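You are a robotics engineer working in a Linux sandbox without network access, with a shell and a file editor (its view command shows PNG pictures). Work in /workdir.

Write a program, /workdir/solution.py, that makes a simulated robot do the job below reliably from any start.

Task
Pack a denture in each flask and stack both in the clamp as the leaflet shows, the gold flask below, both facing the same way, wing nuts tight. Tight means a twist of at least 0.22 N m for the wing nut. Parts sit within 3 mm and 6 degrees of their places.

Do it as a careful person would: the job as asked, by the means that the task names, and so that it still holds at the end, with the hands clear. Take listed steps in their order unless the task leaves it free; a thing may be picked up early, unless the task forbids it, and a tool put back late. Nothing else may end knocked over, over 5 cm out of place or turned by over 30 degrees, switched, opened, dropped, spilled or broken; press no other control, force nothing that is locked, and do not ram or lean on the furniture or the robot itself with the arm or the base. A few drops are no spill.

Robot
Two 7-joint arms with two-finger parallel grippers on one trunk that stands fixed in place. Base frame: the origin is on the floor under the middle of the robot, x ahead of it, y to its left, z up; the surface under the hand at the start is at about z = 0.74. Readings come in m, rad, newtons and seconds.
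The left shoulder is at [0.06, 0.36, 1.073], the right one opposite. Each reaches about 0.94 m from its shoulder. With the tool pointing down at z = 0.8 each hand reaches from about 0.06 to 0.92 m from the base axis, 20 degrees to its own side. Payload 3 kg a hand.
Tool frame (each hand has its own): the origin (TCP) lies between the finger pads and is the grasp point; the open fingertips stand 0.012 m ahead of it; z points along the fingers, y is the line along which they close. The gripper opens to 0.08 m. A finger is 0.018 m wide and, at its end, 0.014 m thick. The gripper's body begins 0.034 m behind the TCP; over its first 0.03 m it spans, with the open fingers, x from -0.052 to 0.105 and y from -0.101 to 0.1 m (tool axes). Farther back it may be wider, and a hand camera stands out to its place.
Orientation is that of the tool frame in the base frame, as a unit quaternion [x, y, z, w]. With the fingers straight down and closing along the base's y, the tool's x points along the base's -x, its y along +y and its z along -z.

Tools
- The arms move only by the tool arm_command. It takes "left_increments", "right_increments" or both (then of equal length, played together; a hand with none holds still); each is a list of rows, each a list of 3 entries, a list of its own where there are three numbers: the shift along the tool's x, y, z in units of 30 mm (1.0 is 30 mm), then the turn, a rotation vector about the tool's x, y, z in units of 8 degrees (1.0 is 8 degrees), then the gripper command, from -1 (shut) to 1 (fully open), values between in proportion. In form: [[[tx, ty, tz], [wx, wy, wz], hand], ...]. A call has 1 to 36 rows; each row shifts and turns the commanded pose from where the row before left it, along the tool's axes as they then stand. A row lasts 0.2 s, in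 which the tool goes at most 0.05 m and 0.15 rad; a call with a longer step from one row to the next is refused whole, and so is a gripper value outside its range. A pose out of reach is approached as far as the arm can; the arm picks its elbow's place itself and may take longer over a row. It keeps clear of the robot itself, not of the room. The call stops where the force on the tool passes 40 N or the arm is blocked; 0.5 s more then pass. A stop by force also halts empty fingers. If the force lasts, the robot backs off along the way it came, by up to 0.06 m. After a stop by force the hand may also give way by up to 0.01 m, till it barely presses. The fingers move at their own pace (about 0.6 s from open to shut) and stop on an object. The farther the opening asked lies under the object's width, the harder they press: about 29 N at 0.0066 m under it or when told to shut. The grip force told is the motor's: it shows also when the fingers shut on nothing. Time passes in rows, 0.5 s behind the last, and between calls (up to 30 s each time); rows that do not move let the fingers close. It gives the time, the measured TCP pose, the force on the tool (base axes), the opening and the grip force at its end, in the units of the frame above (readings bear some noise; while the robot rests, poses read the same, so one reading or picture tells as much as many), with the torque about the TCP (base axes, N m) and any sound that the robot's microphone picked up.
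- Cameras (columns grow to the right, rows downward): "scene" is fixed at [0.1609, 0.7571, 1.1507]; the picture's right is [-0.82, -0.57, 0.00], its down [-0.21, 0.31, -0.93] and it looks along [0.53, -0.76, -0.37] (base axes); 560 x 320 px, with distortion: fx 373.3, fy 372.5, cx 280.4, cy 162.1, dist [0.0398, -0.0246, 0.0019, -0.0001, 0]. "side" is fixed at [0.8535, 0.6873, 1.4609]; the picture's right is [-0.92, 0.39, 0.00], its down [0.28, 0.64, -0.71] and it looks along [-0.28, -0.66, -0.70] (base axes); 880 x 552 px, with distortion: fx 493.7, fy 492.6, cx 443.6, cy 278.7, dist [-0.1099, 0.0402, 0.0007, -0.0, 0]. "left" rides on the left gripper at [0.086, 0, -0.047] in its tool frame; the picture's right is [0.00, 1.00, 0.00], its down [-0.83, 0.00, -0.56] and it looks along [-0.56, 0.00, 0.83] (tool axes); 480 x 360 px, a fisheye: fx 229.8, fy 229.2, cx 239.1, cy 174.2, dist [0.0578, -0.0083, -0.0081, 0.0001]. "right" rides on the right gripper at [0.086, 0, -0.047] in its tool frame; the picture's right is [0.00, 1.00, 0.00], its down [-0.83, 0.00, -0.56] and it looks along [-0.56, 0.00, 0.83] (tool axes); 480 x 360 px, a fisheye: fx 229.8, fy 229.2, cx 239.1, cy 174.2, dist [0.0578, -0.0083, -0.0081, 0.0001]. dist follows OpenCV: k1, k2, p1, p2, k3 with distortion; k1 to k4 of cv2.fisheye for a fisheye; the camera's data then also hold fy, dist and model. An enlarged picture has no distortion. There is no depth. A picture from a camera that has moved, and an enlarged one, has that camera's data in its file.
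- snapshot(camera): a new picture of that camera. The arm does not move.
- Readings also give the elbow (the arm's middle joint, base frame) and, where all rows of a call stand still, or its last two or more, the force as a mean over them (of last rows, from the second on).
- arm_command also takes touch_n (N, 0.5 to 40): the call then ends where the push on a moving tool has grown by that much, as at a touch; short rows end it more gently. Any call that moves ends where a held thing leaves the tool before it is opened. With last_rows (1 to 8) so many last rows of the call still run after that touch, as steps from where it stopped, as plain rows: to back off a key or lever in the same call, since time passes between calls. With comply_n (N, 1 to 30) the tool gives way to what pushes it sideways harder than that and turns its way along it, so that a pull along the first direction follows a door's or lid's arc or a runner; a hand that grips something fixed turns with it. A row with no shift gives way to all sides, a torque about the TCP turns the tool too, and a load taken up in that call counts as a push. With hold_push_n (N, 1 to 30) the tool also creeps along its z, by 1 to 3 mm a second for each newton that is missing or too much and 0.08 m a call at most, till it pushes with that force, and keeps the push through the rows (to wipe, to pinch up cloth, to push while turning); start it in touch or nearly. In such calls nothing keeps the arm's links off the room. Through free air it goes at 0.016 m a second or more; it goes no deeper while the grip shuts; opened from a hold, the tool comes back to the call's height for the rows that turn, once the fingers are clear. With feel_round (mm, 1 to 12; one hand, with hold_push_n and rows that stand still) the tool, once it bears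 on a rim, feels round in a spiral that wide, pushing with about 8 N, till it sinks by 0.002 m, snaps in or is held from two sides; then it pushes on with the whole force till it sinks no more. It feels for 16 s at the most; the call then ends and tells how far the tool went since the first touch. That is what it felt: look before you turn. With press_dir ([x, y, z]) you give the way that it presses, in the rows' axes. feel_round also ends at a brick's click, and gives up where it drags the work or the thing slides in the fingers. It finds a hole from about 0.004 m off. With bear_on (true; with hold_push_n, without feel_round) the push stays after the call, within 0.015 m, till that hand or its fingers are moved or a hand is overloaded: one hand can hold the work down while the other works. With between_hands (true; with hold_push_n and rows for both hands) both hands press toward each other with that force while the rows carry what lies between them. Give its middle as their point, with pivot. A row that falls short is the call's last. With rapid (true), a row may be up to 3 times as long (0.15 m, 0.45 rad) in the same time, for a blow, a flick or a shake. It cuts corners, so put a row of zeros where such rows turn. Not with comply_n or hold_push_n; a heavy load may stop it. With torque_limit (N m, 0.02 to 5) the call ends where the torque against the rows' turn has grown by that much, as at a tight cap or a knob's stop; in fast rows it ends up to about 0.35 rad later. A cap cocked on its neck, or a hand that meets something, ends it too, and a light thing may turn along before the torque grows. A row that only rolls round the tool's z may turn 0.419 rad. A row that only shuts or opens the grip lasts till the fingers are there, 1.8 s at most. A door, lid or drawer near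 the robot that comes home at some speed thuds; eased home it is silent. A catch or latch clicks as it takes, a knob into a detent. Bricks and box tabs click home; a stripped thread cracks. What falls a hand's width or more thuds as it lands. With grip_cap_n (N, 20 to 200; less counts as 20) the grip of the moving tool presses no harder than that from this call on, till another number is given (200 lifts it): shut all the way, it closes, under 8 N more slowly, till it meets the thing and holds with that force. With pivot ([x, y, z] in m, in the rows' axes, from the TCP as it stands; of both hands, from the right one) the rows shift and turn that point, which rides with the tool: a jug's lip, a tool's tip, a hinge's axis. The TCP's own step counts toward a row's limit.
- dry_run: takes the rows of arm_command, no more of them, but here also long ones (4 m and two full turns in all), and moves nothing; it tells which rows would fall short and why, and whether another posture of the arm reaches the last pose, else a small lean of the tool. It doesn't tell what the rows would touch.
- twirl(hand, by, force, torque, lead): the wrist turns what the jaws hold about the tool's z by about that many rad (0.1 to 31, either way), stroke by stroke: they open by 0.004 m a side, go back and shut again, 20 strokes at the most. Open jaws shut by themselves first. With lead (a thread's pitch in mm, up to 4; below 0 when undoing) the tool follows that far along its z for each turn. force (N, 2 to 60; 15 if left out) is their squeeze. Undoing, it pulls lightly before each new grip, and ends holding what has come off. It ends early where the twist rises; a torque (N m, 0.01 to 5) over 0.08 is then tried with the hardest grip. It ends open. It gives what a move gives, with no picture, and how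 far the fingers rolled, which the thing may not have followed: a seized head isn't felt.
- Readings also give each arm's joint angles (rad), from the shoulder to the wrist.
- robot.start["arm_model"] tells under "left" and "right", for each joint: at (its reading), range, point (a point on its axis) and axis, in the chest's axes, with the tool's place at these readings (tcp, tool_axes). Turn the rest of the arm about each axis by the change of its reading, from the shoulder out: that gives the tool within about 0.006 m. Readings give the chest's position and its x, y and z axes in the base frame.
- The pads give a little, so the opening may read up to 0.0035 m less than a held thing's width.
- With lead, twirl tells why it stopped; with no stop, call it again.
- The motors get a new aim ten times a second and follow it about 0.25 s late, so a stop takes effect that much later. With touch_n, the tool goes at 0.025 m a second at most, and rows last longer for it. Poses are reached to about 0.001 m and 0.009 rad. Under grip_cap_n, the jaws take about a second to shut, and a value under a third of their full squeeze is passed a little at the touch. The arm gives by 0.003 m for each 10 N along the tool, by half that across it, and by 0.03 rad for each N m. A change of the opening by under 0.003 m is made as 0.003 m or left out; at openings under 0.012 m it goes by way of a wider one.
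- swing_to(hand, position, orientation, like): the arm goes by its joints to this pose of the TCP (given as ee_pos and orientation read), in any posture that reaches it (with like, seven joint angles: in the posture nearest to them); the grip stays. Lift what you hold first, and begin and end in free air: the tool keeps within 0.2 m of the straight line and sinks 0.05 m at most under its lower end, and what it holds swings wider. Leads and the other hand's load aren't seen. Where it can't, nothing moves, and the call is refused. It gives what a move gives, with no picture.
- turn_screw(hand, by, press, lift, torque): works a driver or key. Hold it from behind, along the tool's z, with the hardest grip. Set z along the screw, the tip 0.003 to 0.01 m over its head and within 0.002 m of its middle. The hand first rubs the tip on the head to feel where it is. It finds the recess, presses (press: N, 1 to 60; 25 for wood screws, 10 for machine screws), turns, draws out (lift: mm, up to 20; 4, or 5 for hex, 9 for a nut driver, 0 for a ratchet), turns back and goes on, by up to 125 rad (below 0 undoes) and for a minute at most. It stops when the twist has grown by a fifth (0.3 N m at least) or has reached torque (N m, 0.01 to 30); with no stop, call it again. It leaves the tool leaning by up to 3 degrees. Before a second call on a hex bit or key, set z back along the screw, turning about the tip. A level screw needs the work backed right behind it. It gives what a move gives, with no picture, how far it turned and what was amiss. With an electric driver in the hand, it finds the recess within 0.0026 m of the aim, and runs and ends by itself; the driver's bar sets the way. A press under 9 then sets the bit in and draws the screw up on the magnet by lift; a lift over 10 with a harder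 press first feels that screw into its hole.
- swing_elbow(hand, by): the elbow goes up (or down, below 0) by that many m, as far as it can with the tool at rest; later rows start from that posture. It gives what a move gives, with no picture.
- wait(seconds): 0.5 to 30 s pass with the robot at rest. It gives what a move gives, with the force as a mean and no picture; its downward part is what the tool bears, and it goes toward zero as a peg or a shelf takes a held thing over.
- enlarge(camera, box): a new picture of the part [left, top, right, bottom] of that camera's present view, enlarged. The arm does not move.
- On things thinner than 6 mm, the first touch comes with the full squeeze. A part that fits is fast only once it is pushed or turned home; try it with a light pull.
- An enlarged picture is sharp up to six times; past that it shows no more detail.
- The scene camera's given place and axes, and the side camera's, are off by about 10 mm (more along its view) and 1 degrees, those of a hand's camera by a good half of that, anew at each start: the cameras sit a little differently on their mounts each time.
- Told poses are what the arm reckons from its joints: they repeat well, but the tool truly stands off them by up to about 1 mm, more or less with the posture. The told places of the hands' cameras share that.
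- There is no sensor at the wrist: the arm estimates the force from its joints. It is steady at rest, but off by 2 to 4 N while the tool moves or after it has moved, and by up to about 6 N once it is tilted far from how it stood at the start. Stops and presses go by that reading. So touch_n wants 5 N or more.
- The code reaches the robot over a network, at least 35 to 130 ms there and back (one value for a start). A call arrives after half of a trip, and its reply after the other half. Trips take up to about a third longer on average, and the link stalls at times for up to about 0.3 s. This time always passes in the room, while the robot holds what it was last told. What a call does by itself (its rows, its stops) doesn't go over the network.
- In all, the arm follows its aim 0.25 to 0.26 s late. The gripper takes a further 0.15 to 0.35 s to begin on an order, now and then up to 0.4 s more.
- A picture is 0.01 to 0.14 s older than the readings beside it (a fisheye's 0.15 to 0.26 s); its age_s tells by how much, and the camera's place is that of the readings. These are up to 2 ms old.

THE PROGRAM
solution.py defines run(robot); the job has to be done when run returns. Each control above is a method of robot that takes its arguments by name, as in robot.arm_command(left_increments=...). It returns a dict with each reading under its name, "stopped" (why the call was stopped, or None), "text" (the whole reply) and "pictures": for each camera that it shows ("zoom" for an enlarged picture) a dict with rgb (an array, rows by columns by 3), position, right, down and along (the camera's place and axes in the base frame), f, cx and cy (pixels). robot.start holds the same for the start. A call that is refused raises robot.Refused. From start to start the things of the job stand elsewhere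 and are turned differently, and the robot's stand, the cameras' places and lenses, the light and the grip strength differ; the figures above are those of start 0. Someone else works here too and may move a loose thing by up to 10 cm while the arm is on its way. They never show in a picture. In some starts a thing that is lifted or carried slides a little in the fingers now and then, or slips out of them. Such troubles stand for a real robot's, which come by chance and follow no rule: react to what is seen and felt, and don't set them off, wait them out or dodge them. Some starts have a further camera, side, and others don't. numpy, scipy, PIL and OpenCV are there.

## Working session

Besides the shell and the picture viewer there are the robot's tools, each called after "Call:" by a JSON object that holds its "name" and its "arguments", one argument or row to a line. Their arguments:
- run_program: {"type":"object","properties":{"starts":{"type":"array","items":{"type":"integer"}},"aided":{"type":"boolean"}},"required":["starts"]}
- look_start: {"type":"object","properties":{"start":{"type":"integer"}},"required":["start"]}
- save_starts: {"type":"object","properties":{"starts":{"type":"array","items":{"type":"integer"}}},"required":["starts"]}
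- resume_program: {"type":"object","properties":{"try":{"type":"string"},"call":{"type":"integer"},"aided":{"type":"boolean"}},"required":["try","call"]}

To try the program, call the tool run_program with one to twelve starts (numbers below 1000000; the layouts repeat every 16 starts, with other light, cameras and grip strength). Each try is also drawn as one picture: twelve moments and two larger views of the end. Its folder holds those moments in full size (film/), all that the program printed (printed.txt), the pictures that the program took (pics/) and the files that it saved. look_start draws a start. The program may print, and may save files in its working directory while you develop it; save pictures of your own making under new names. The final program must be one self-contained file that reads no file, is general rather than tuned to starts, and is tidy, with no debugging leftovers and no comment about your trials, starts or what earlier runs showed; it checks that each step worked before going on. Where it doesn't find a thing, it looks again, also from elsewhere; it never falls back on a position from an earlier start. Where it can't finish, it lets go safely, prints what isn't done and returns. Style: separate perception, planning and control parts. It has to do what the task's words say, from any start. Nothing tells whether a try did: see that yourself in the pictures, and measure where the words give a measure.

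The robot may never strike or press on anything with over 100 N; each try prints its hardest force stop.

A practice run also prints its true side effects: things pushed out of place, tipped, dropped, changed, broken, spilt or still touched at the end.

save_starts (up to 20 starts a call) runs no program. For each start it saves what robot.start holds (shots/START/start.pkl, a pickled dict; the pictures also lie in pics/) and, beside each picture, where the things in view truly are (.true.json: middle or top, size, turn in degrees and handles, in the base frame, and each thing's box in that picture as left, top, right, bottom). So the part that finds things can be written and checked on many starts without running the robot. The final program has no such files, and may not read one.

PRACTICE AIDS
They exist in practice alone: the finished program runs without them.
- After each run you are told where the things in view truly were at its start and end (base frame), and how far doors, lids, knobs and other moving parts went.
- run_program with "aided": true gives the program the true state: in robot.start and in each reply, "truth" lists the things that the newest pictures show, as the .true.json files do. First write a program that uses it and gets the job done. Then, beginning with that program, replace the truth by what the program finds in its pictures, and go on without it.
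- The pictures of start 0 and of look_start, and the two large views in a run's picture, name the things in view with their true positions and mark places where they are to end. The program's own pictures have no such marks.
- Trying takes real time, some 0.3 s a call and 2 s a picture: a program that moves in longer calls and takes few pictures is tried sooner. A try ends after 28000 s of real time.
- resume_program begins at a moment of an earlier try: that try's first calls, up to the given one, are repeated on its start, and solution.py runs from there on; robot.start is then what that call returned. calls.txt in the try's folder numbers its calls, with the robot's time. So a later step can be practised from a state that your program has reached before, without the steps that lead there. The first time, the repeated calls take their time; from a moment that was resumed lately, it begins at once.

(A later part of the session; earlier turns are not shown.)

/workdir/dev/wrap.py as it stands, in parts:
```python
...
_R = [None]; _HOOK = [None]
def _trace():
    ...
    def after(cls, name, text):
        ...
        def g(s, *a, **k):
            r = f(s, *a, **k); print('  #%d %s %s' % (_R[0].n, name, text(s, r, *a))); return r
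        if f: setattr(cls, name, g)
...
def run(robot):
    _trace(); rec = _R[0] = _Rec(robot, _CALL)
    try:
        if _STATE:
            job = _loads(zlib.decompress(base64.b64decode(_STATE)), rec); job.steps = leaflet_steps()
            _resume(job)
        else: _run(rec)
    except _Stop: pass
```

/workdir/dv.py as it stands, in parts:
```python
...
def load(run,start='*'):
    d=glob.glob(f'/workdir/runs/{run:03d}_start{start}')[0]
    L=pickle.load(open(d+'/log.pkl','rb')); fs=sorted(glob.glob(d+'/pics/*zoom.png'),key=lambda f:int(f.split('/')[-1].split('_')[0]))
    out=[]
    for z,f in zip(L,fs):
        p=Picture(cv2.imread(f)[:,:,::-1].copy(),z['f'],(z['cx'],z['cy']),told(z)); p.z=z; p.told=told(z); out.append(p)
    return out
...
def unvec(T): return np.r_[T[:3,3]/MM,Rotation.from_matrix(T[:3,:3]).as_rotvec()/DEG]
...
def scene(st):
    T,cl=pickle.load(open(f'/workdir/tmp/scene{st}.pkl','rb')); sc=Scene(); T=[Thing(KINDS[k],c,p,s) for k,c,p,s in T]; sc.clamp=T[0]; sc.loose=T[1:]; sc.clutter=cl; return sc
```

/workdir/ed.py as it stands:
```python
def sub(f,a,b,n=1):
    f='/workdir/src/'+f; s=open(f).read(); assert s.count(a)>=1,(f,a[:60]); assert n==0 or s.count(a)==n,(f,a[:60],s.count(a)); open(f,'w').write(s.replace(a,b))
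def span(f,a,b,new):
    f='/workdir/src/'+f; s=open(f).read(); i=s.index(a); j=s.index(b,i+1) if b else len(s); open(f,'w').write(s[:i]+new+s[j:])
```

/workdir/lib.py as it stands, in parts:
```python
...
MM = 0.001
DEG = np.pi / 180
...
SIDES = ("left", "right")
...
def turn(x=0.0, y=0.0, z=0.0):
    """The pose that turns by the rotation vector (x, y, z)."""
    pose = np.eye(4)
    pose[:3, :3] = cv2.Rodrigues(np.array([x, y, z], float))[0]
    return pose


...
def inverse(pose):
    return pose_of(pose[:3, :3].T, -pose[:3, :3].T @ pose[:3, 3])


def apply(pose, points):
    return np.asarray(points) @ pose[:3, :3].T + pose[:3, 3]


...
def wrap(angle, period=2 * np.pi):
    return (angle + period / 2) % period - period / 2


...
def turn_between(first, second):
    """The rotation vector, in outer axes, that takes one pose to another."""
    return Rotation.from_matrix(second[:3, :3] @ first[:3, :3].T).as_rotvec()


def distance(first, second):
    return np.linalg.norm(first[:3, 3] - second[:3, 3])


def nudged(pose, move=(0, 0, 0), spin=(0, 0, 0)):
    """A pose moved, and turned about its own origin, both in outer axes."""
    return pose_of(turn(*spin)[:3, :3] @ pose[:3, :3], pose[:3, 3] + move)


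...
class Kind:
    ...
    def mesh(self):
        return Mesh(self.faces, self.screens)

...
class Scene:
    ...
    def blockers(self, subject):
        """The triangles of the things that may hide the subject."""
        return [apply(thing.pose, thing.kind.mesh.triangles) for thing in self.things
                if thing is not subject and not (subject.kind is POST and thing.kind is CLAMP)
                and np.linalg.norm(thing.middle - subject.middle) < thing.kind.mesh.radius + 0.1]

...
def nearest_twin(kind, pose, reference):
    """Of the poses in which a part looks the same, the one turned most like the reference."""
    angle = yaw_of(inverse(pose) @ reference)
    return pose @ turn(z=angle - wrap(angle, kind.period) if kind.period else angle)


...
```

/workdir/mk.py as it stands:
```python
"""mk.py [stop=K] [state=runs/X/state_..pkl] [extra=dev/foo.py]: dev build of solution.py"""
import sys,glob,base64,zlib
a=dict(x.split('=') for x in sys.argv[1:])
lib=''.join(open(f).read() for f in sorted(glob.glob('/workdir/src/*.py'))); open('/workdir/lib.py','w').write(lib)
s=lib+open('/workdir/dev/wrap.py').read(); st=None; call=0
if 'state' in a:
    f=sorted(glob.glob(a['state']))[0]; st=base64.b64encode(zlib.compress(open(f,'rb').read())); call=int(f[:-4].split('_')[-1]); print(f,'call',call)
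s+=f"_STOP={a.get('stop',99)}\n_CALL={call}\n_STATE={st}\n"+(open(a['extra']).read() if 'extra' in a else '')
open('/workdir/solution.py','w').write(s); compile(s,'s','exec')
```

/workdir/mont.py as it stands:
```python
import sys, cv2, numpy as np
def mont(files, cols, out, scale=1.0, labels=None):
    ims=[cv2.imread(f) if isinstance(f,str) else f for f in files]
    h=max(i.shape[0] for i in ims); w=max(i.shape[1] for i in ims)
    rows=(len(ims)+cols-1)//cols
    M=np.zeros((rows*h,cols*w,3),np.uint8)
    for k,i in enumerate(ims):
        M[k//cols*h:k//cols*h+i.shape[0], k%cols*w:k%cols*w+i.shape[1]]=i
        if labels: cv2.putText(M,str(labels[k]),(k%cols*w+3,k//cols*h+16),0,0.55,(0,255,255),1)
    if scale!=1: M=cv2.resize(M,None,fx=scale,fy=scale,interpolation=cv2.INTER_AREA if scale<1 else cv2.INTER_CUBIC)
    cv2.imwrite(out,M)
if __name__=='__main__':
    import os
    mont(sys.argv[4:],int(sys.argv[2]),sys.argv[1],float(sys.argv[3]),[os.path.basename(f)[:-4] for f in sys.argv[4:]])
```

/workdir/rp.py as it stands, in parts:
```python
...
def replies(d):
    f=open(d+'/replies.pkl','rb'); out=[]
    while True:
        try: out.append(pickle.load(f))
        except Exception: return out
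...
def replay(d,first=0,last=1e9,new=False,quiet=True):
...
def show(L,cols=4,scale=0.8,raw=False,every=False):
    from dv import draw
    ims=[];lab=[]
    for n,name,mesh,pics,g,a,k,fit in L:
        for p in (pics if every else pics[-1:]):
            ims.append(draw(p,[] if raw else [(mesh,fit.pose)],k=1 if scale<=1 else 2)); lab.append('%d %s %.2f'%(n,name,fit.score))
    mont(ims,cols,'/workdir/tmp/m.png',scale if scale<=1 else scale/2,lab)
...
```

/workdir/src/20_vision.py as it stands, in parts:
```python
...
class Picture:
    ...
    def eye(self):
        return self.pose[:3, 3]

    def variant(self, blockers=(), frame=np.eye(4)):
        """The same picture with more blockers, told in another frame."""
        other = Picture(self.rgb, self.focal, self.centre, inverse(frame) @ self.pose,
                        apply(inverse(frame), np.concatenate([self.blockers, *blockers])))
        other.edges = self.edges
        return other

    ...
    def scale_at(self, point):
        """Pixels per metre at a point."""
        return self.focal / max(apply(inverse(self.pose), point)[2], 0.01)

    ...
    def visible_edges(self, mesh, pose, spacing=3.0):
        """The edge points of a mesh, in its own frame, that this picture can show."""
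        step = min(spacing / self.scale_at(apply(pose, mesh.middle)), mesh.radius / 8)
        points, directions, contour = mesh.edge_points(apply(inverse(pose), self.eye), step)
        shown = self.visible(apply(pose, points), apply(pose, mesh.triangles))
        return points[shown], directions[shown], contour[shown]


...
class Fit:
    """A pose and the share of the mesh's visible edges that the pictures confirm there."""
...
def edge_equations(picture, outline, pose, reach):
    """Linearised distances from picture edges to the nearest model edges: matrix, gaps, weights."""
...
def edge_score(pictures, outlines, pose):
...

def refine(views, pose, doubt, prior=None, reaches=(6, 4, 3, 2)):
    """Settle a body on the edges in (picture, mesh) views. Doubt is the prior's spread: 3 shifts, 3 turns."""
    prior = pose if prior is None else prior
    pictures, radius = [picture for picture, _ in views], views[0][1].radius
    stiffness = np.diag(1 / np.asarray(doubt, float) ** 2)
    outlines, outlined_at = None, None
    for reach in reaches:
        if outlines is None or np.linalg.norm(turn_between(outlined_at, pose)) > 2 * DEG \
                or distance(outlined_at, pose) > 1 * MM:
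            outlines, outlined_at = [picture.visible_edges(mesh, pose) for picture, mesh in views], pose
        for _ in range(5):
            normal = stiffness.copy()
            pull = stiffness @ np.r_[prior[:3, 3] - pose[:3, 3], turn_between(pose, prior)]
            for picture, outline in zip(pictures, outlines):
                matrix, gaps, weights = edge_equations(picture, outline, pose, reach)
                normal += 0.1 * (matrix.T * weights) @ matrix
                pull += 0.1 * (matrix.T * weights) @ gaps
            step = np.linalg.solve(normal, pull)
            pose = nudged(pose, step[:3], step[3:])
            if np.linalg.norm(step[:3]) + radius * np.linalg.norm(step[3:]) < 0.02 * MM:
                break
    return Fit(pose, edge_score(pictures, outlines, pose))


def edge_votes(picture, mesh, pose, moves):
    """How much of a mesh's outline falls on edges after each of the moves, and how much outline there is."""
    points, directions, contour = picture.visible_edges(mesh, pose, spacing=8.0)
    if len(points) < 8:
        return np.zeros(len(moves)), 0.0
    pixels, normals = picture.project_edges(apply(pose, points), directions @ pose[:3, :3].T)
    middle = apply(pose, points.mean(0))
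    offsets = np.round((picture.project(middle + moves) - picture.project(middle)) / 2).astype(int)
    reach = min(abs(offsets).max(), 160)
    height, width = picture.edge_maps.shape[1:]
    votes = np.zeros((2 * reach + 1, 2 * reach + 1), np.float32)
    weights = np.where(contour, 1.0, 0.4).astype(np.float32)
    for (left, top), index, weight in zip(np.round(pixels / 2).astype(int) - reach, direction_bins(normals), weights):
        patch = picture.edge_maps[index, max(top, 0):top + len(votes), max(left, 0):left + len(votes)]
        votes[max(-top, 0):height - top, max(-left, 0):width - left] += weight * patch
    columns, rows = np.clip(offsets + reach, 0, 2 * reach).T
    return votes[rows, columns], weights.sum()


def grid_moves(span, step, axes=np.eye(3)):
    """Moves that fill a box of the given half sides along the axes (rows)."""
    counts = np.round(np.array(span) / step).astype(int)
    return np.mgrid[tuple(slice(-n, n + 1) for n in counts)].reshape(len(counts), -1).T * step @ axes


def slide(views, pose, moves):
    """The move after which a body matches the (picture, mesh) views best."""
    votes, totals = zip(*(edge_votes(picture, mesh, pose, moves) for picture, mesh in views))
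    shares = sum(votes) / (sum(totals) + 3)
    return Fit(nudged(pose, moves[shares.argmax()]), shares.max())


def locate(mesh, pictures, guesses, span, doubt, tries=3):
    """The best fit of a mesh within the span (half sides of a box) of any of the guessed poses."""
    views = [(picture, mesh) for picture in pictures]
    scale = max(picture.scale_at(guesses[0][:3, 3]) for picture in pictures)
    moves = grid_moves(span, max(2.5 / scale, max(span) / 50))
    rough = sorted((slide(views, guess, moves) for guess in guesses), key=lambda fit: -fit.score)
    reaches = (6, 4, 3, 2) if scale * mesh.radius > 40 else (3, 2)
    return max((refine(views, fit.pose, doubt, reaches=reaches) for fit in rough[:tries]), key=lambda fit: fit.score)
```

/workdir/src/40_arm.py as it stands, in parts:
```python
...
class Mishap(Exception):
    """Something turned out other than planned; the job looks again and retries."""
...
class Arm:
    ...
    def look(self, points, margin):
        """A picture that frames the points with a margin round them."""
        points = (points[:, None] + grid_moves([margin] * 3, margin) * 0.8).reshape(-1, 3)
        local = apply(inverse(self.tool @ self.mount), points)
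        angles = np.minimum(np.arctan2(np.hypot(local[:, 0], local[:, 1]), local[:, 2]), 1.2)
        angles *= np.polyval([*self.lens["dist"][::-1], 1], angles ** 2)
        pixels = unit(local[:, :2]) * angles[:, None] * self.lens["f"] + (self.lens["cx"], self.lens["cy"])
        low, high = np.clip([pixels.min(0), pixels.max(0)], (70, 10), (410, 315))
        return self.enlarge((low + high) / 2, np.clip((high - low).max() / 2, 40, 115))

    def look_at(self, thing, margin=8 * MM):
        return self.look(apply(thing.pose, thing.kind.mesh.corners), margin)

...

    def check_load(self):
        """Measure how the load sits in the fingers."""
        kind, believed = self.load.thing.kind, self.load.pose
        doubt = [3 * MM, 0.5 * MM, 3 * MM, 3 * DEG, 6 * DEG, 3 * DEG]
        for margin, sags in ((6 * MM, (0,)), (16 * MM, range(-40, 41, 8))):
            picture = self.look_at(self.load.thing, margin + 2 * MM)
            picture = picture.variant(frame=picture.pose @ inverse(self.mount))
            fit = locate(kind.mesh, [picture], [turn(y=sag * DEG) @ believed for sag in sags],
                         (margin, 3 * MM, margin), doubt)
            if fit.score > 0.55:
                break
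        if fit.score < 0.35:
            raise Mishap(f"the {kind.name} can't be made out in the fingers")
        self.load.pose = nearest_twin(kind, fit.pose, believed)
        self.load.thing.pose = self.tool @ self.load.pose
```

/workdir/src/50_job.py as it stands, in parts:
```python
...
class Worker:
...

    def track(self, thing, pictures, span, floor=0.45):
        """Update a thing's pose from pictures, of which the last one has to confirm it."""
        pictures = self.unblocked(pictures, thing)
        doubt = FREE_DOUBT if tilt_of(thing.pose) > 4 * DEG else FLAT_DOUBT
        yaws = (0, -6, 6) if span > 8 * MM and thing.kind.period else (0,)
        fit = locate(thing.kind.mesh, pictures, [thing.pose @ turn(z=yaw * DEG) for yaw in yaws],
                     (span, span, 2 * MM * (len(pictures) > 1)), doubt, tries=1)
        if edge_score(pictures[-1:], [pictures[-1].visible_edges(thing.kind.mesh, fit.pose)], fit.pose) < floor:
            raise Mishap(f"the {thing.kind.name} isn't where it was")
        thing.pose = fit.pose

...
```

Call:
{"name": "run_program", "arguments": {
  "starts": [9,11]
}}

```text
start 9: the program crashed; ended at 146 s after 117 calls; force stops 0; side effects: fl low0 is still touched; picture: runs/012_start9/film.png
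truly, at the start (base frame, m): flask clamp middle [0.595, 0.078, 0.843], turned -91.0 degrees; gold flask bottom middle [0.483, 0.24, 0.756], turned -116.0 degrees; knock-out disc middle [0.787, 0.412, 0.747], turned -174.0 degrees; plaster mould middle [0.431, 0.37, 0.754], turned -158.0 degrees; upper denture middle [0.724, 0.206, 0.748], turned -2.0 degrees; gold flask top middle [0.609, 0.233, 0.758], turned -102.0 degrees; gold flask lid middle [0.656, 0.36, 0.749], turned -91.0 degrees; silver flask bottom middle [0.562, -0.088, 0.756], turned -83.0 degrees; knock-out disc middle [0.746, -0.233, 0.747], turned 91.0 degrees; plaster mould middle [0.505, -0.207, 0.754], turned 87.0 degrees; upper denture middle [0.43, 0.028, 0.748], turned 106.0 degrees; silver flask top middle [0.676, -0.083, 0.758], turned -97.0 degrees; silver flask lid middle [0.615, -0.212, 0.749], turned 104.0 degrees; pressure bar middle [0.692, 0.075, 0.746], turned -87.0 degrees; red spring middle [0.771, 0.353, 0.751], turned 69.0 degrees; thick washer middle [0.78, 0.134, 0.753], turned -44.0 degrees
truly, at the end (base frame, m): flask clamp middle [0.595, 0.078, 0.843], turned -91.0 degrees; gold flask bottom middle [0.588, 0.089, 0.795], turned 89.0 degrees; knock-out disc middle [0.787, 0.412, 0.747], turned -174.0 degrees; plaster mould middle [0.431, 0.37, 0.754], turned -158.0 degrees; upper denture middle [0.724, 0.206, 0.748], turned -2.0 degrees; gold flask top middle [0.609, 0.233, 0.758], turned -102.0 degrees; gold flask lid middle [0.656, 0.36, 0.749], turned -91.0 degrees; silver flask bottom middle [0.562, -0.088, 0.756], turned -83.0 degrees; knock-out disc middle [0.746, -0.233, 0.747], turned 91.0 degrees; plaster mould middle [0.505, -0.207, 0.754], turned 87.0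 degrees; upper denture middle [0.43, 0.028, 0.748], turned 106.0 degrees; silver flask top middle [0.676, -0.083, 0.758], turned -97.0 degrees; silver flask lid middle [0.615, -0.212, 0.749], turned 104.0 degrees; pressure bar middle [0.692, 0.075, 0.746], turned -87.0 degrees; red spring middle [0.771, 0.353, 0.751], turned 69.0 degrees; thick washer middle [0.78, 0.134, 0.753], turned -44.0 degrees
-83)0.87 lid(657,359)0.89 lid(615,-212)0.84 mould(432,370)0.96 mould(505,-208)0.87 denture(430,27)0.89 denture(724,206)0.89 bar(693,75)0.98 disc(787,411)0.96 disc(746,-233)0.88 spring(772,353)0.95 spring(767,-1)0.84 nut(438,117)0.75 nut(795,-115)0.66 washer(781,134)0.92 washer(763,66)0.88 nut(664,446)0.42 nut(862,29)0.40 nut(666,487)0.36 nut(868,37)0.35 washer(925,143)0.41 washer(925,194)0.37
STEP 0 flask bottom call 96 t=89 cpu=39
  pick flask bottom [483.9 239.8 739.9|0.0 0.0 -116.3] left lean 0 cost 0.4 ((0, 38.6, 23), 90) -> [595.1 77.1 755.0|0.0 0.0 89.3]
  #99 pick/track BOTTOM 0.73 [483.3 239.8 740.9|-0.0 -0.0 -116.3] d[-0.6 -0.1  1. ]
  #101 pick/track BOTTOM 0.72 [483.4 240.1 740.8|0.1 0.3 -116.2] d[ 0.   0.4 -0.1]
  #104 open_to 0.0 gap 7.4 N 37 F[-0.  1.  1.] [517.8 222.8 767.3|-0.6 0.0 -63.8]
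  #107 pick/check_lo BOTTOM 0.40 [-4.6 39.8 30.8|0.1 1.8 -179.0] d[-4.1  1.5  4. ]
  #108 pick/check_lo BOTTOM 0.36 [-9.5 42.2 33.5|1.2 -0.1 -178.0] d[-9.   3.8  6.7]
  #110 aim_at_s/check_lo BOTTOM 0.31 [-11.0 43.8 35.0|1.4 -0.3 -176.3] d[-1.5  1.6  1.5]
  #111 aim_at_s/check_lo BOTTOM 0.37 [-10.6 44.1 34.8|1.4 2.2 -179.9] d[-1.2  1.9  1.2]
  #112 find_cla/track CLAMP 0.69 [594.4 76.6 740.8|-0.0 0.0 89.3] d[-0.7 -0.5 -0.2]
  #114 aim_at_s/track CLAMP 0.59 [594.5 76.8 741.5|-0.0 0.0 89.5] d[-0.6 -0.3  0.5]
  #116 aim_at_s/check_lo BOTTOM 0.21 [-15.5 47.1 38.2|2.0 2.7 179.8] d[-4.8  3.   3.4]
  #117 aim_at_s/check_lo BOTTOM 0.28 [-2.2 41.4 25.4|-32.2 2.2 179.9] d[ 8.5 -2.6 -9.4]
  #117 MISHAP the flask bottom can't be made out in the fingers
Traceback (most recent call last):
  File "solution.py", line 1644, in run
    else: _run(rec)
          ~~~~^^^^^
  File "solution.py", line 1567, in run
    Job(robot).work()
    ~~~~~~~~~~~~~~~^^
  File "solution.py", line 1563, in work
    self.fit_part(step)
    ~~~~~~~~~~~~~^^^^^^
  File "solution.py", line 1633, in fit_part_
    return fp(s, step, *a)
  File "solution.py", line 1549, in fit_part
    seat = aim(arm, step, twist)
  File "solution.py", line 1502, in aim_at_stack
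    arm.check_load()
    ~~~~~~~~~~~~~~^^
  File "solution.py", line 1322, in check_load
    raise Mishap(f"the {kind.name} can't be made out in the fingers")
<run_path>.Mishap: the flask bottom can't be made out in the fingers

start 11: the program crashed; ended at 126 s after 111 calls; force stops 0; side effects: fl low0 is still touched; picture: runs/012_start11/film.png
truly, at the start (base frame, m): flask clamp middle [0.52, 0.047, 0.843], turned -3.0 degrees; gold flask bottom middle [0.483, 0.211, 0.756], turned -101.0 degrees; knock-out disc middle [0.707, 0.188, 0.747], turned 22.0 degrees; plaster mould middle [0.559, 0.341, 0.754], turned 161.0 degrees; upper denture middle [0.825, 0.339, 0.748], turned -160.0 degrees; gold flask top middle [0.6, 0.216, 0.758], turned -84.0 degrees; gold flask lid middle [0.687, 0.341, 0.749], turned -92.0 degrees; silver flask bottom middle [0.454, -0.081, 0.756], turned 10.0 degrees; knock-out disc middle [0.571, -0.082, 0.747], turned 169.0 degrees; plaster mould middle [0.51, -0.242, 0.754], turned -118.0 degrees; upper denture middle [0.792, -0.211, 0.748], turned 75.0 degrees; silver flask top middle [0.664, -0.092, 0.758], turned -96.0 degrees; silver flask lid middle [0.642, -0.231, 0.749], turned 115.0 degrees; pressure bar middle [0.655, 0.054, 0.746], turned -95.0 degrees; red spring middle [0.559, 0.141, 0.751], turned -176.0 degrees; thick washer middle [0.753, -0.037, 0.743], turned -152.0 degrees
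truly, at the end (base frame, m): flask clamp middle [0.52, 0.047, 0.843], turned -3.0 degrees; gold flask bottom middle [0.517, 0.052, 0.996], turned -1.0 degrees; knock-out disc middle [0.707, 0.188, 0.747], turned 22.0 degrees; plaster mould middle [0.559, 0.341, 0.754], turned 161.0 degrees; upper denture middle [0.825, 0.339, 0.748], turned -160.0 degrees; gold flask top middle [0.6, 0.216, 0.758], turned -84.0 degrees; gold flask lid middle [0.687, 0.341, 0.749], turned -92.0 degrees; silver flask bottom middle [0.454, -0.081, 0.756], turned 10.0 degrees; knock-out disc middle [0.571, -0.082, 0.747], turned 169.0 degrees; plaster mould middle [0.51, -0.242, 0.754], turned -118.0 degrees; upper denture middle [0.792, -0.211, 0.748], turned 75.0 degrees; silver flask top middle [0.664, -0.092, 0.758], turned -96.0 degrees; silver flask lid middle [0.642, -0.231, 0.749], turned 115.0 degrees; pressure bar middle [0.655, 0.054, 0.746], turned -95.0 degrees; red spring middle [0.559, 0.141, 0.751], turned -176.0 degrees; thick washer middle [0.753, -0.037, 0.743], turned -152.0 degrees
0 gap 19.7 N 0 F[1. 1. 0.] [359.6 -219.6 1059.8|-44.0 0.1 0.3]
  #19 open_to 80.0 gap 79.5 N 0 F[1. 1. 0.] [359.6 -219.6 1059.8|-44.0 0.1 0.3]
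  #20 open_to 80.0 gap 79.5 N 0 F[1. 1. 0.] [359.6 -219.6 1059.8|-44.0 0.1 0.3]
  #96 read_survey clamp(519,48)0.00 board(784,64)0.76 bottom(453,-82)0.91 bottom(481,211)0.90 top(663,-92)0.78 top(598,216)0.77 lid(642,-231)0.86 lid(685,341)0.81 mould(558,340)0.96 mould(508,-242)0.77 denture(792,-213)0.71 denture(823,341)0.60 bar(653,55)0.71 disc(572,-82)0.95 disc(705,189)0.73 spring(557,141)0.87 spring(812,-60)0.55 nut(819,96)0.75 nut(801,-125)0.60 washer(782,217)0.72 washer(755,-34)0.70 spring(969,169)0.36 nut(662,444)0.41 nut(660,485)0.38 nut(878,38)0.35 washer(929,142)0.63 washer(928,186)0.36
STEP 0 flask bottom call 96 t=76 cpu=38
  pick flask bottom [481.2 211.2 740.2|0.0 0.0 -101.4] left lean 0 cost 0.5 ((0, 38.6, 23), 90) -> [518.7 47.6 754.1|0.0 0.0 -2.7]
  #99 pick/track BOTTOM 0.70 [481.7 211.3 740.1|0.1 0.0 -101.5] d[ 0.6  0.1 -0.1]
  #101 pick/track BOTTOM 0.58 [481.7 211.0 741.0|-0.0 -0.2 -101.6] d[-0.  -0.3  0.8]
  #104 open_to 0.0 gap 7.2 N 41 F[1. 1. 1.] [520.4 202.4 767.4|0.2 0.3 101.4]
  #107 pick/check_lo BOTTOM 0.33 [-5.6 -40.6 31.8|0.4 -0.5 -0.4] d[-6.2 -0.9  5.4]
  #108 pick/check_lo BOTTOM 0.48 [6.8 -42.2 25.6|-33.0 -1.8 -1.5] d[ 6.1 -2.5 -0.7]
  #110 aim_at_s/check_lo BOTTOM 0.14 [3.4 -40.0 34.2|-35.2 -2.0 -0.4] d[-3.4  2.2  8.6]
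  #111 aim_at_s/check_lo BOTTOM 0.25 [5.7 -39.2 38.6|-37.6 -1.7 -3.1] d[-1.1  3.  13. ]
  #111 MISHAP the flask bottom can't be made out in the fingers
Traceback (most recent call last):
  File "solution.py", line 1644, in run
    else: _run(rec)
          ~~~~^^^^^
  File "solution.py", line 1567, in run
    Job(robot).work()
    ~~~~~~~~~~~~~~~^^
  File "solution.py", line 1563, in work
    self.fit_part(step)
    ~~~~~~~~~~~~~^^^^^^
  File "solution.py", line 1633, in fit_part_
    return fp(s, step, *a)
  File "solution.py", line 1549, in fit_part
    seat = aim(arm, step, twist)
  File "solution.py", line 1496, in aim_at_stack
    arm.check_load()
    ~~~~~~~~~~~~~~^^
  File "solution.py", line 1322, in check_load
    raise Mishap(f"the {kind.name} can't be made out in the fingers")
<run_path>.Mishap: the flask bottom can't be made out in the fingers
```

```bash
cd /workdir && python - <<'EOF'
s=open('dev/wrap.py').read()
s=s.replace("    _trace(); rec = _R[0]","    import sys; out = sys.stdout; sys.stdout = open('log.txt', 'w', buffering=1)\n    _trace(); rec = _R[0]")
s=s.replace("    except _Stop: pass\n","    except _Stop: pass\n    except Exception: print(traceback.format_exc()[-700:])\n    sys.stdout = out; print(open('log.txt').read().strip().split('\\n')[-1][:200])\n")
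s=s.replace("r = f(s, *a, **k); print(","r = f(s, *a, **k); _R[0].n > 30 and print(")
open('dev/wrap.py','w').write(s)
EOF
ls -la runs/012_start9 | head -20; export OMP_NUM_THREADS=1; time python -c "
from rp import *
L=replay('012_start9',97)[1]+replay('012_start11',105)[1]
show([l for l in L if l[0] not in (99,110)],4,.75)"
```

```text
total 17736
drwxr-xr-x  4 agent agent     4096 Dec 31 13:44 .
drwxr-xr-x 29 agent agent     4096 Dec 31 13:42 ..
-rw-r--r--  1 agent agent     2373 Jan  1  1970 calls.txt
drwxr-xr-x  2 agent agent     4096 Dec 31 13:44 film
-rw-r--r--  1 agent agent  1394214 Jan  1  1970 film.png
drwxr-xr-x  2 agent agent     4096 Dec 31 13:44 pics
-rw-r--r--  1 agent agent     3280 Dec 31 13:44 printed.txt
-rw-r--r--  1 agent agent 15569251 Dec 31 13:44 replies.pkl
-rw-r--r--  1 agent agent    79423 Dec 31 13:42 solution.py
-rw-r--r--  1 agent agent  1081729 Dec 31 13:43 state_00_96.pkl
real	0m6.198s
user	0m5.912s
sys	0m0.155s
```

View /workdir/tmp/m.png

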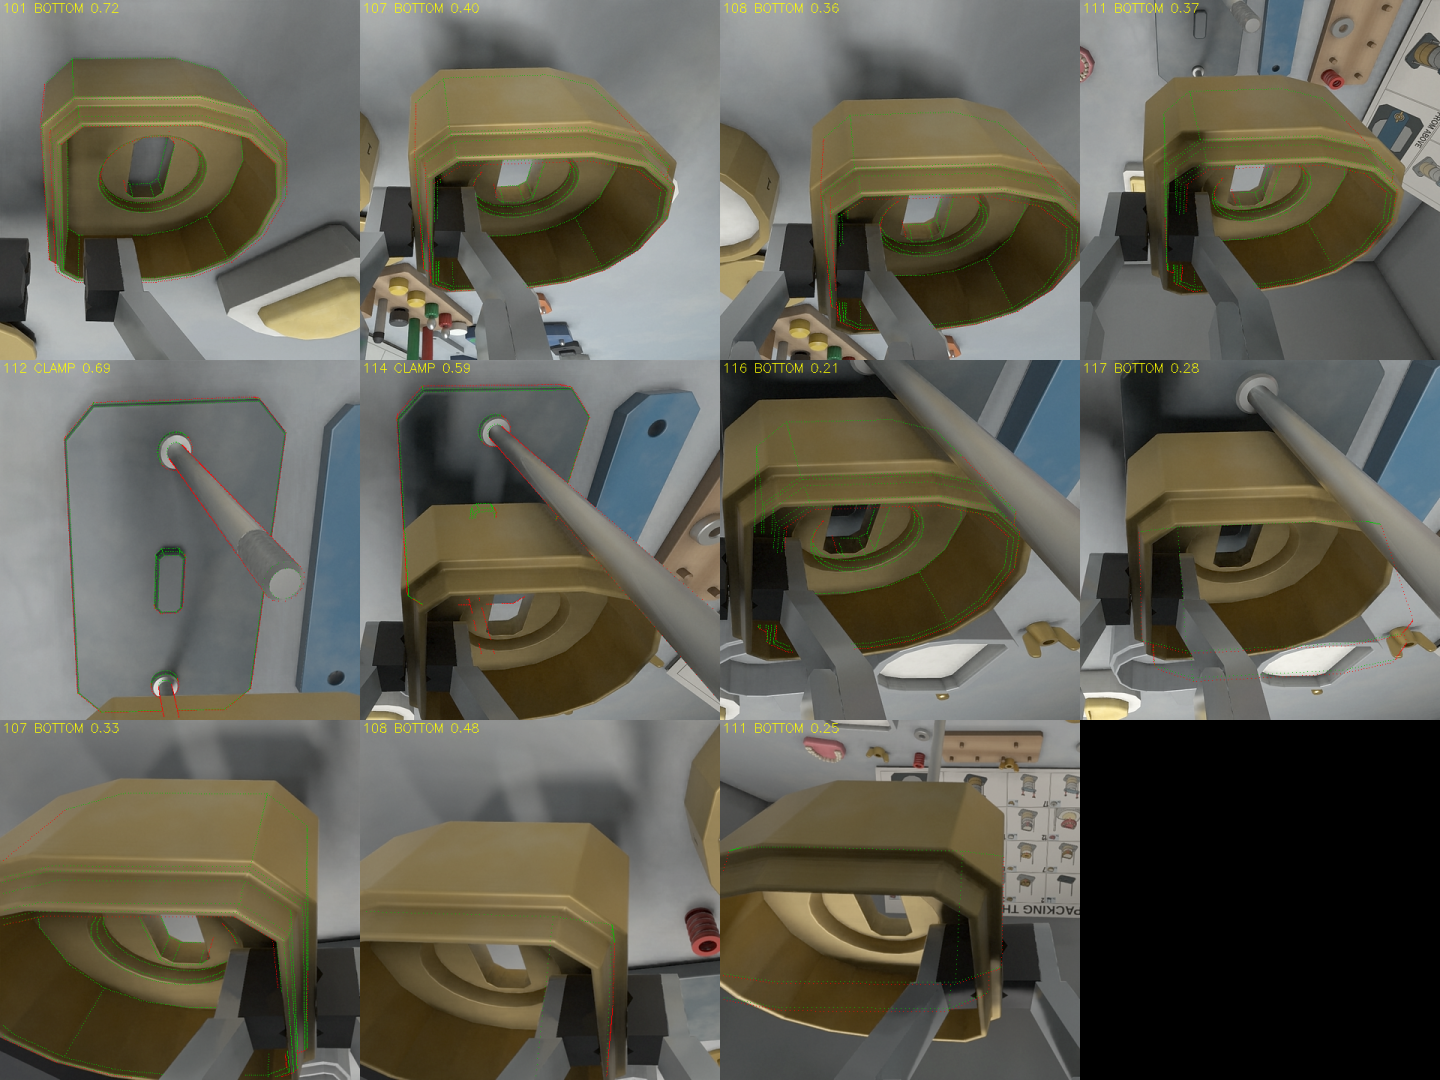

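```bash
cd /workdir && python -c "
from dv import *
C=pickle.load(open('tmp/mounts.pkl','rb'))
for st in range(16):
    s=pickle.load(open(f'shots/{st}/start.pkl','rb')); print(st,[(round(s['pictures'][c]['f']),round(s['pictures'][c]['cx']),round(s['pictures'][c]['cy']),unvec(C[st,c])[:3].round().tolist()) for c in SIDES])
from rp import *
for d in ('012_start9','012_start11'):
  for n,name,kw,r in replies('runs/'+d):
    if n in (107,108): z=r['pictures']['zoom']; print(np.round(kw['box']),z['f'],z['cx'],z['cy'],r['text'][:200])
print(r.keys())
"
```

```text
0 [(230, 239, 174, [86.0, -9.0, -50.0]), (230, 239, 174, [89.0, -2.0, -52.0])]
1 [(230, 239, 174, [79.0, -2.0, -42.0]), (230, 239, 174, [83.0, 1.0, -48.0])]
2 [(230, 239, 174, [89.0, -6.0, -55.0]), (230, 239, 174, [81.0, -3.0, -45.0])]
3 [(230, 239, 174, [82.0, -2.0, -53.0]), (230, 239, 174, [86.0, 2.0, -53.0])]
4 [(230, 239, 174, [91.0, 0.0, -51.0]), (230, 239, 174, [83.0, -0.0, -46.0])]
5 [(230, 239, 174, [84.0, -0.0, -52.0]), (230, 239, 174, [82.0, 1.0, -46.0])]
6 [(230, 239, 174, [87.0, -2.0, -47.0]), (230, 239, 174, [86.0, -1.0, -46.0])]
7 [(230, 239, 174, [88.0, 2.0, -58.0]), (230, 239, 174, [79.0, -11.0, -49.0])]
8 [(230, 239, 174, [84.0, 0.0, -42.0]), (230, 239, 174, [75.0, -3.0, -37.0])]
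9 [(230, 239, 174, [90.0, 3.0, -47.0]), (230, 239, 174, [89.0, 1.0, -50.0])]
10 [(230, 239, 174, [93.0, -0.0, -55.0]), (230, 239, 174, [91.0, 6.0, -52.0])]
11 [(230, 239, 174, [79.0, 2.0, -35.0]), (230, 239, 174, [81.0, -0.0, -45.0])]
12 [(230, 239, 174, [89.0, -2.0, -57.0]), (230, 239, 174, [90.0, 6.0, -53.0])]
13 [(230, 239, 174, [83.0, 3.0, -52.0]), (230, 239, 174, [82.0, -2.0, -52.0])]
14 [(230, 239, 174, [92.0, -3.0, -49.0]), (230, 239, 174, [89.0, -0.0, -56.0])]
15 [(230, 239, 174, [80.0, 1.0, -43.0]), (230, 239, 174, [86.0, 2.0, -46.0])]
[187. 112. 410. 335.] 353.0 94.7 116.2 1.54 times; it has an f, cx and cy of its own
[160.  92. 390. 322.] 371.8 151.4 158.3 1.62 times; it has an f, cx and cy of its own
[ 70. 115. 272. 316.] 407.2 414.5 129.4 1.77 times; it has an f, cx and cy of its own
[ 78.  83. 308. 313.] 368.2 349.6 181.5 1.60 times; it has an f, cx and cy of its own
dict_keys(['stopped', 'text', '1.50 times; it has an f, cx and cy of its own', 'pictures'])
```

```bash
cd /workdir && python - <<'EOF'
from ed import *
span('20_vision.py',"def refine(","def edge_votes",'''def refine(views, pose, doubt, prior=None, reaches=(6, 4, 3, 2), pivot=(0, 0, 0)):
    """Settle a body on the edges in (picture, mesh) views.

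    Doubt is the prior's spread: three shifts of the body's pivot, and three turns.
    """
    prior = pose if prior is None else prior
    pictures, radius = [picture for picture, _ in views], views[0][1].radius
    stiffness = np.diag(1 / np.asarray(doubt, float) ** 2)
    outlines, outlined_at = None, None
    for reach in reaches:
        if outlines is None or np.linalg.norm(turn_between(outlined_at, pose)) > 2 * DEG \\
                or distance(outlined_at, pose) > 1 * MM:
            outlines, outlined_at = [picture.visible_edges(mesh, pose) for picture, mesh in views], pose
        for _ in range(5):
            lever = np.eye(6)
            lever[:3, 3:] = np.cross(pose[:3, :3] @ pivot, np.eye(3))
            normal = lever.T @ stiffness @ lever
            pull = lever.T @ stiffness @ np.r_[apply(prior, pivot) - apply(pose, pivot), turn_between(pose, prior)]
            for picture, outline in zip(pictures, outlines):
                matrix, gaps, weights = edge_equations(picture, outline, pose, reach)
                normal += 0.1 * (matrix.T * weights) @ matrix
                pull += 0.1 * (matrix.T * weights) @ gaps
            step = np.linalg.solve(normal, pull)
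            pose = nudged(pose, step[:3], step[3:])
            if np.linalg.norm(step[:3]) + radius * np.linalg.norm(step[3:]) < 0.02 * MM:
                break
    return Fit(pose, edge_score(pictures, outlines, pose))


''')
sub('20_vision.py',"    shares = sum(votes) / (sum(totals) + 3)\n","    shares = sum(votes) / (sum(totals) + 3) - 2 * np.linalg.norm(moves, axis=1)\n")
span('20_vision.py',"def locate(",None,'''def locate(mesh, pictures, guesses, span, doubt, tries=3, pivot=None):
    """The best fit of a mesh within the span (half sides of a box) of any of the guessed poses.

    With a pivot, the doubt is reckoned from the guess rather than from where the search ends.
    """
    views = [(picture, mesh) for picture in pictures]
    scale = max(picture.scale_at(guesses[0][:3, 3]) for picture in pictures)
    moves = grid_moves(span, max(2.5 / scale, max(span) / 50))
    rough = sorted(((slide(views, guess, moves), guess) for guess in guesses), key=lambda pair: -pair[0].score)
    reaches = (12, 8, 6, 4, 3, 2)[0 if scale * mesh.radius > 150 else 2 if scale * mesh.radius > 40 else 4:]
    fits = [refine(views, fit.pose, doubt, None, reaches) if pivot is None
            else refine(views, fit.pose, doubt, guess, reaches, pivot) for fit, guess in rough[:tries]]
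    return max(fits, key=lambda fit: fit.score)


''')
sub('40_arm.py',"(70, 10), (410, 315))","(35, 10), (445, 325))")
sub('40_arm.py',"40, 115))","40, 130))")
span('40_arm.py',"    def check_load(self):",None,'''    def check_load(self, blockers=()):
        """Measure how the load sits in the fingers."""
        kind, believed = self.load.thing.kind, self.load.pose
        fits = []
        for span, play, sags in ((3 * MM, 0.5 * MM, (0,)), (12 * MM, 3 * MM, range(-40, 41, 8))):
            picture = self.look_at(self.load.thing, span + 4 * MM)
            picture = picture.variant(blockers, picture.pose @ inverse(self.mount))
            fits.append(locate(kind.mesh, [picture], [turn(y=sag * DEG) @ believed for sag in sags], (span, 2 * MM, span),
                               [play / 2, 0.3 * MM, play, 3 * DEG, 4 * DEG, 2 * DEG], pivot=inverse(believed)[:3, 3]))
            if fits[-1].score > 0.5:
                break
        fit = max(fits, key=lambda fit: fit.score)
        if fit.score < 0.3:
            raise Mishap(f"the {kind.name} can't be made out in the fingers")
        self.load.pose = nearest_twin(kind, fit.pose, believed)
        self.load.thing.pose = self.tool @ self.load.pose


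''')
sub('50_job.py',"arm.check_load()","self.check_load(arm)",0)
sub('50_job.py',"    def track(self,","    def check_load(self, arm):\n        arm.check_load(self.scene.blockers(arm.load.thing))\n\n    def track(self,")
EOF
python -c "
import numpy as np
r=np.array([1.,2,3]); w=np.array([.3,-.2,.5]); print(np.cross(r,np.eye(3))@w, np.cross(w,r))"
python mk.py 'state=runs/012_start9/state_00*'
```

```text
[-1.6 -0.4  0.8] [-1.6 -0.4  0.8]
runs/012_start9/state_00_96.pkl call 96
```

Call:
{"name": "resume_program", "arguments": {
  "try": "012_start9",
  "call": 96
}}

```text
start 9: the program ran to its end; ended at 270 s after 141 calls; force stops 0; side effects: fl lid0 is still touched; picture: runs/013_start9/film.png
truly, at the start (base frame, m): flask clamp middle [0.595, 0.078, 0.843], turned -91.0 degrees; gold flask bottom middle [0.483, 0.24, 0.756], turned -116.0 degrees; knock-out disc middle [0.787, 0.412, 0.747], turned -174.0 degrees; plaster mould middle [0.431, 0.37, 0.754], turned -158.0 degrees; upper denture middle [0.724, 0.206, 0.748], turned -2.0 degrees; gold flask top middle [0.609, 0.233, 0.758], turned -102.0 degrees; gold flask lid middle [0.656, 0.36, 0.749], turned -91.0 degrees; silver flask bottom middle [0.562, -0.088, 0.756], turned -83.0 degrees; knock-out disc middle [0.746, -0.233, 0.747], turned 91.0 degrees; plaster mould middle [0.505, -0.207, 0.754], turned 87.0 degrees; upper denture middle [0.43, 0.028, 0.748], turned 106.0 degrees; silver flask top middle [0.676, -0.083, 0.758], turned -97.0 degrees; silver flask lid middle [0.615, -0.212, 0.749], turned 104.0 degrees; pressure bar middle [0.692, 0.075, 0.746], turned -87.0 degrees; red spring middle [0.771, 0.353, 0.751], turned 69.0 degrees; thick washer middle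 [0.78, 0.134, 0.753], turned -44.0 degrees
truly, at the end (base frame, m): flask clamp middle [0.595, 0.078, 0.843], turned -91.0 degrees; gold flask bottom middle [0.595, 0.078, 0.77], turned 89.0 degrees; knock-out disc middle [0.594, 0.079, 0.769], turned 107.0 degrees; plaster mould middle [0.595, 0.078, 0.781], turned 89.0 degrees; upper denture middle [0.724, 0.206, 0.748], turned -2.0 degrees; gold flask top middle [0.595, 0.078, 0.799], turned 90.0 degrees; gold flask lid middle [0.656, 0.359, 0.75], turned -137.0 degrees; silver flask bottom middle [0.562, -0.088, 0.756], turned -83.0 degrees; knock-out disc middle [0.746, -0.233, 0.747], turned 91.0 degrees; plaster mould middle [0.505, -0.207, 0.754], turned 87.0 degrees; upper denture middle [0.594, 0.079, 0.795], turned 90.0 degrees; silver flask top middle [0.676, -0.083, 0.758], turned -97.0 degrees; silver flask lid middle [0.615, -0.212, 0.749], turned 104.0 degrees; pressure bar middle [0.692, 0.075, 0.746], turned -87.0 degrees; red spring middle [0.771, 0.353, 0.751], turned 69.0 degrees; thick washer middle [0.78, 0.134, 0.753], turned -44.0 degrees
<run_path>.Mishap: the fingers missed the flask lid
```

```bash
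cd /workdir && grep -v '^  File\|^    ' runs/013_start9/log.txt; export OMP_NUM_THREADS=1; python -c "
from rp import *
L=replay('013_start9',97)[1]; print(len(L))
show(L[2::2],6,.55)"
```

```text
STEP 0 flask bottom call 96 t=0 cpu=0
  pick flask bottom [483.9 239.8 739.9|0.0 0.0 -116.3] left lean 0 cost 0.4 ((0, 38.6, 23), 90) -> [595.1 77.1 755.0|0.0 0.0 89.3]
  #99 pick/track BOTTOM 0.73 [483.5 239.7 740.7|-0.0 -0.0 -116.2] d[-0.5 -0.1  0.9]
  #101 pick/track BOTTOM 0.72 [483.5 239.9 740.7|0.0 0.2 -116.2] d[ 0.   0.2 -0. ]
  #104 open_to 0.0 gap 7.4 N 37 F[1. 1. 0.] [518.1 222.2 766.7|-0.2 -0.3 -63.5]
  #107 check_lo/check_lo BOTTOM 0.74 [-0.6 37.8 27.7|-0.2 2.1 -179.9] d[-0.  -1.1  1.7]
  #109 check_lo/check_lo BOTTOM 0.68 [-0.7 37.8 27.7|-0.0 2.3 -179.9] d[-0.1 -0.  -0. ]
  #110 find_cla/track CLAMP 0.88 [594.8 76.5 740.5|-0.0 0.0 89.4] d[-0.3 -0.6 -0.4]
  #112 aim_at_s/track CLAMP 0.74 [594.6 76.6 742.0|-0.1 0.0 89.3] d[-0.5 -0.5  1. ]
  #114 check_lo/check_lo BOTTOM 0.69 [-0.7 37.7 27.8|-0.0 2.6 180.0] d[ 0.  -0.1  0.1]
  #115 aim_at_s/track CLAMP 0.69 [594.8 76.9 740.9|-0.2 -0.1 89.3] d[ 0.2  0.3 -1.1]
  #120 lower -0.3 F[ 1.3  1.5 -1.7]
  #121 open_to 14.0 gap 14.2 N 0 F[ 1.  2. -2.] [556.0 78.3 779.6|2.3 0.1 91.0]
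  #125 fit_part/confirm_ BOTTOM 0.69 [594.6 77.2 754.9|-0.1 -0.5 89.2] d[-0.2  0.3  0. ]
STEP 1 knock-out disc call 125 t=127 cpu=3
  pick knock-out disc [787.2 411.3 739.8|0.0 0.0 -0.8] left lean 0 cost 3.3 ((0, 0, 9), 105) -> [594.6 77.2 763.7|0.0 0.0 -75.8]
  #127 pick/track DISC 0.89 [786.7 411.5 741.1|-0.0 -0.0 1.5] d[-0.4  0.2  1.3]
  #129 pick/track DISC 0.89 [787.2 411.6 740.2|-0.1 -0.0 3.2] d[ 0.4  0.1 -0.9]
  #132 open_to 0.0 gap 10.9 N 37 F[0. 2. 1.] [787.4 412.1 757.3|0.3 0.2 -18.3]
  #135 check_lo/check_lo DISC 0.39 [0.3 0.1 16.5|-0.5 -0.2 -15.5] d[-0.2  0.5 -0.6]
  #136 check_lo/check_lo DISC 0.81 [-1.9 0.0 17.4|1.5 -0.4 -15.2] d[-2.4  0.5  0.3]
  #138 check_lo/check_lo DISC 0.70 [-2.0 0.0 17.5|1.6 -0.3 -15.4] d[-0.1  0.   0.1]
  #139 find_cla/track CLAMP 0.90 [594.8 77.2 741.0|-0.0 0.1 89.4] d[0.  0.2 0.1]
  #141 aim_at_s/track BOTTOM 0.69 [594.7 77.0 754.7|0.0 -0.0 89.2] d[ 0.1 -0.2 -0.2]
  #143 check_lo/check_lo DISC 0.73 [-2.0 0.2 17.5|1.4 -0.5 -15.3] d[ 0.   0.1 -0. ]
  #144 aim_at_s/track BOTTOM 0.63 [594.6 77.0 754.8|0.0 -0.1 89.2] d[-0.  -0.   0.1]
  #146 lower -0.4 F[ 1.8 -0.3  2.2]
  #147 open_to 16.0 gap 15.7 N 0 F[1. 1. 2.] [594.2 78.0 780.0|-1.3 0.8 60.6]
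  #151 fit_part/confirm_ DISC 0.77 [594.2 78.1 763.8|-0.0 0.0 -77.4] d[-0.4  1.1  0.2]
STEP 2 plaster mould call 151 t=158 cpu=6
  pick plaster mould [431.6 370.4 739.5|0.0 -0.0 -158.0] left lean 0 cost 1.8 ((3.9, 3.2, 23.5), 50.7) -> [594.6 77.0 767.8|0.0 0.0 89.2]
  #153 pick/track MOULD 0.91 [432.1 369.7 741.1|-0.0 0.0 -158.1] d[ 0.5 -0.6  1.6]
  #155 pick/track MOULD 0.82 [432.2 369.7 740.8|-0.0 -0.0 -158.1] d[ 0.1  0.  -0.3]
  #158 open_to 0.0 gap 52.5 N 37 F[ 2.  1. -1.] [429.7 365.2 773.2|-0.1 0.2 17.5]
  #161 check_lo/check_lo MOULD 0.82 [-0.4 4.8 32.1|0.1 0.8 -140.5] d[ 0.7 -0.2 -0.3]
  #163 check_lo/check_lo MOULD 0.84 [-0.3 4.8 31.9|0.1 0.1 -140.5] d[ 0.1  0.1 -0.2]
  #164 find_cla/track CLAMP 0.93 [594.5 76.8 740.3|-0.1 0.0 89.3] d[-0.2 -0.1 -0.6]
  #166 aim_at_s/track BOTTOM 0.70 [594.2 77.2 755.0|0.0 -0.1 89.3] d[-0.5  0.2  0.2]
  #168 check_lo/check_lo MOULD 0.76 [-0.2 4.9 32.0|-0.0 -0.0 -140.4] d[0.2 0.1 0.1]
  #169 aim_at_s/track BOTTOM 0.72 [594.2 77.1 755.3|0.0 -0.1 89.3] d[ 0.  -0.   0.3]
  #171 lower 0.3 F[-1.   1.7  0.7]
  #172 open_to 57.5 gap 57.4 N 0 F[-1.  1.  2.] [590.7 81.0 799.6|0.2 0.2 130.2]
  #176 fit_part/confirm_ MOULD 0.82 [594.4 78.0 768.2|0.6 -0.1 89.1] d[ 0.2  0.9 -0.1]
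STEP 3 denture call 176 t=189 cpu=8
  pick denture [431.4 27.3 740.5|-0.0 -0.0 106.2] left lean 0 cost 1.3 ((-3.9, 3.2, 5.5), -50.7) -> [594.4 78.0 787.6|0.0 0.0 89.1]
  #178 pick/track DENTURE 0.79 [432.0 27.5 740.5|-0.0 -0.0 106.5] d[0.6 0.2 0. ]
  #180 pick/track DENTURE 0.76 [431.9 27.4 740.5|-0.0 -0.0 106.4] d[-0.1 -0.1 -0. ]
  #183 open_to 0.0 gap 58.1 N 37 F[-1.  1.  1.] [429.8 23.0 754.1|0.1 -0.1 34.4]
  #186 check_lo/check_lo DENTURE 0.58 [0.7 5.1 13.5|0.1 -0.8 141.1] d[-0.1  0.3 -0.1]
  #188 check_lo/check_lo DENTURE 0.52 [0.1 5.4 13.7|1.3 -2.8 141.3] d[-0.5  0.3  0.2]
  #189 find_cla/track CLAMP 0.91 [595.3 76.3 741.2|-0.1 0.0 89.4] d[ 0.5 -0.6  0.3]
  #191 aim_at_s/track MOULD 0.88 [594.9 77.7 767.7|-0.0 0.0 89.3] d[ 0.5 -0.4 -0.6]
  #193 check_lo/check_lo DENTURE 0.64 [0.6 5.3 13.9|0.1 -1.2 141.4] d[ 0.4 -0.1  0.2]
  #194 aim_at_s/track MOULD 0.75 [594.5 78.2 770.4|0.0 0.0 89.2] d[-0.4  0.5  2.6]
  #198 lower -0.7 F[ 1.2 -0.1  0.3]
  #199 open_to 62.9 gap 63.0 N 0 F[ 1. -0.  0.] [591.3 74.3 802.8|-1.1 -0.4 52.2]
  #203 fit_part/confirm_ DENTURE 0.58 [594.8 78.2 787.3|0.8 1.5 88.6] d[ 0.3 -0.  -2.4]
STEP 4 flask top call 203 t=221 cpu=10
  pick flask top [609.6 232.1 739.6|0.0 -0.0 -102.1] left lean 0 cost 1.1 ((0, 38.6, 32.5), 90) -> [594.2 77.1 782.3|0.0 0.0 89.3]
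  #205 pick/track TOP 0.90 [609.3 232.5 740.6|-0.0 -0.1 -102.1] d[-0.3  0.4  1. ]
  #207 pick/track TOP 0.82 [609.4 232.6 740.2|-0.1 -0.1 -101.9] d[ 0.1  0.1 -0.4]
  #210 open_to 0.0 gap 6.2 N 37 F[0. 1. 0.] [646.9 224.9 780.5|0.1 -0.1 -78.1]
  #213 check_lo/check_lo TOP 0.84 [0.3 39.0 40.1|-0.1 0.1 -179.9] d[ 0.1  0.6 -0.2]
  #215 check_lo/check_lo TOP 0.84 [0.3 38.9 40.2|-0.0 0.1 -179.7] d[-0.  -0.1  0.2]
  #216 find_cla/track CLAMP 0.92 [594.2 76.8 741.0|-0.1 0.0 89.3] d[-0.6 -0.2  0.1]
  #218 aim_at_s/track BOTTOM 0.71 [594.2 75.7 752.3|0.0 -0.1 89.3] d[ 0.  -1.4 -3. ]
  #220 check_lo/check_lo TOP 0.85 [0.2 38.9 40.3|-0.0 0.1 -179.7] d[-0.1 -0.1  0.1]
  #221 aim_at_s/track BOTTOM 0.67 [594.6 76.7 754.2|0.0 -0.1 89.7] d[0.4 1.  2. ]
  #223 lower 0.2 F[-0.4  0.2  0.7]
  #224 open_to 14.0 gap 14.2 N 0 F[-0.  1.  2.] [555.8 76.8 821.5|0.1 -0.1 90.4]
  #228 fit_part/confirm_ TOP 0.86 [595.1 77.2 781.5|-0.1 0.1 89.6] d[0.4 0.4 0.2]
STEP 5 flask lid call 228 t=256 cpu=13
  pick flask lid [656.8 359.0 739.2|0.0 0.0 -90.7] left lean 0 cost 3.2 ((0, 0, 15.5), 45) -> [595.1 77.2 810.4|0.0 0.0 89.6]
  #230 pick/track LID 0.86 [656.8 358.7 740.8|-0.0 0.0 -90.7] d[ 0.  -0.3  1.6]
  #232 pick/track LID 0.88 [656.9 359.5 740.2|-0.1 0.0 -90.8] d[ 0.1  0.8 -0.6]
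  #237 open_to 0.0 gap 14.2 N 37 F[0. 2. 1.] [656.8 359.9 764.9|0.1 0.0 -43.7]
  #237 MISHAP the fingers missed the flask lid
ork()
<run_path>.Mishap: the fingers missed the flask lid

48
```

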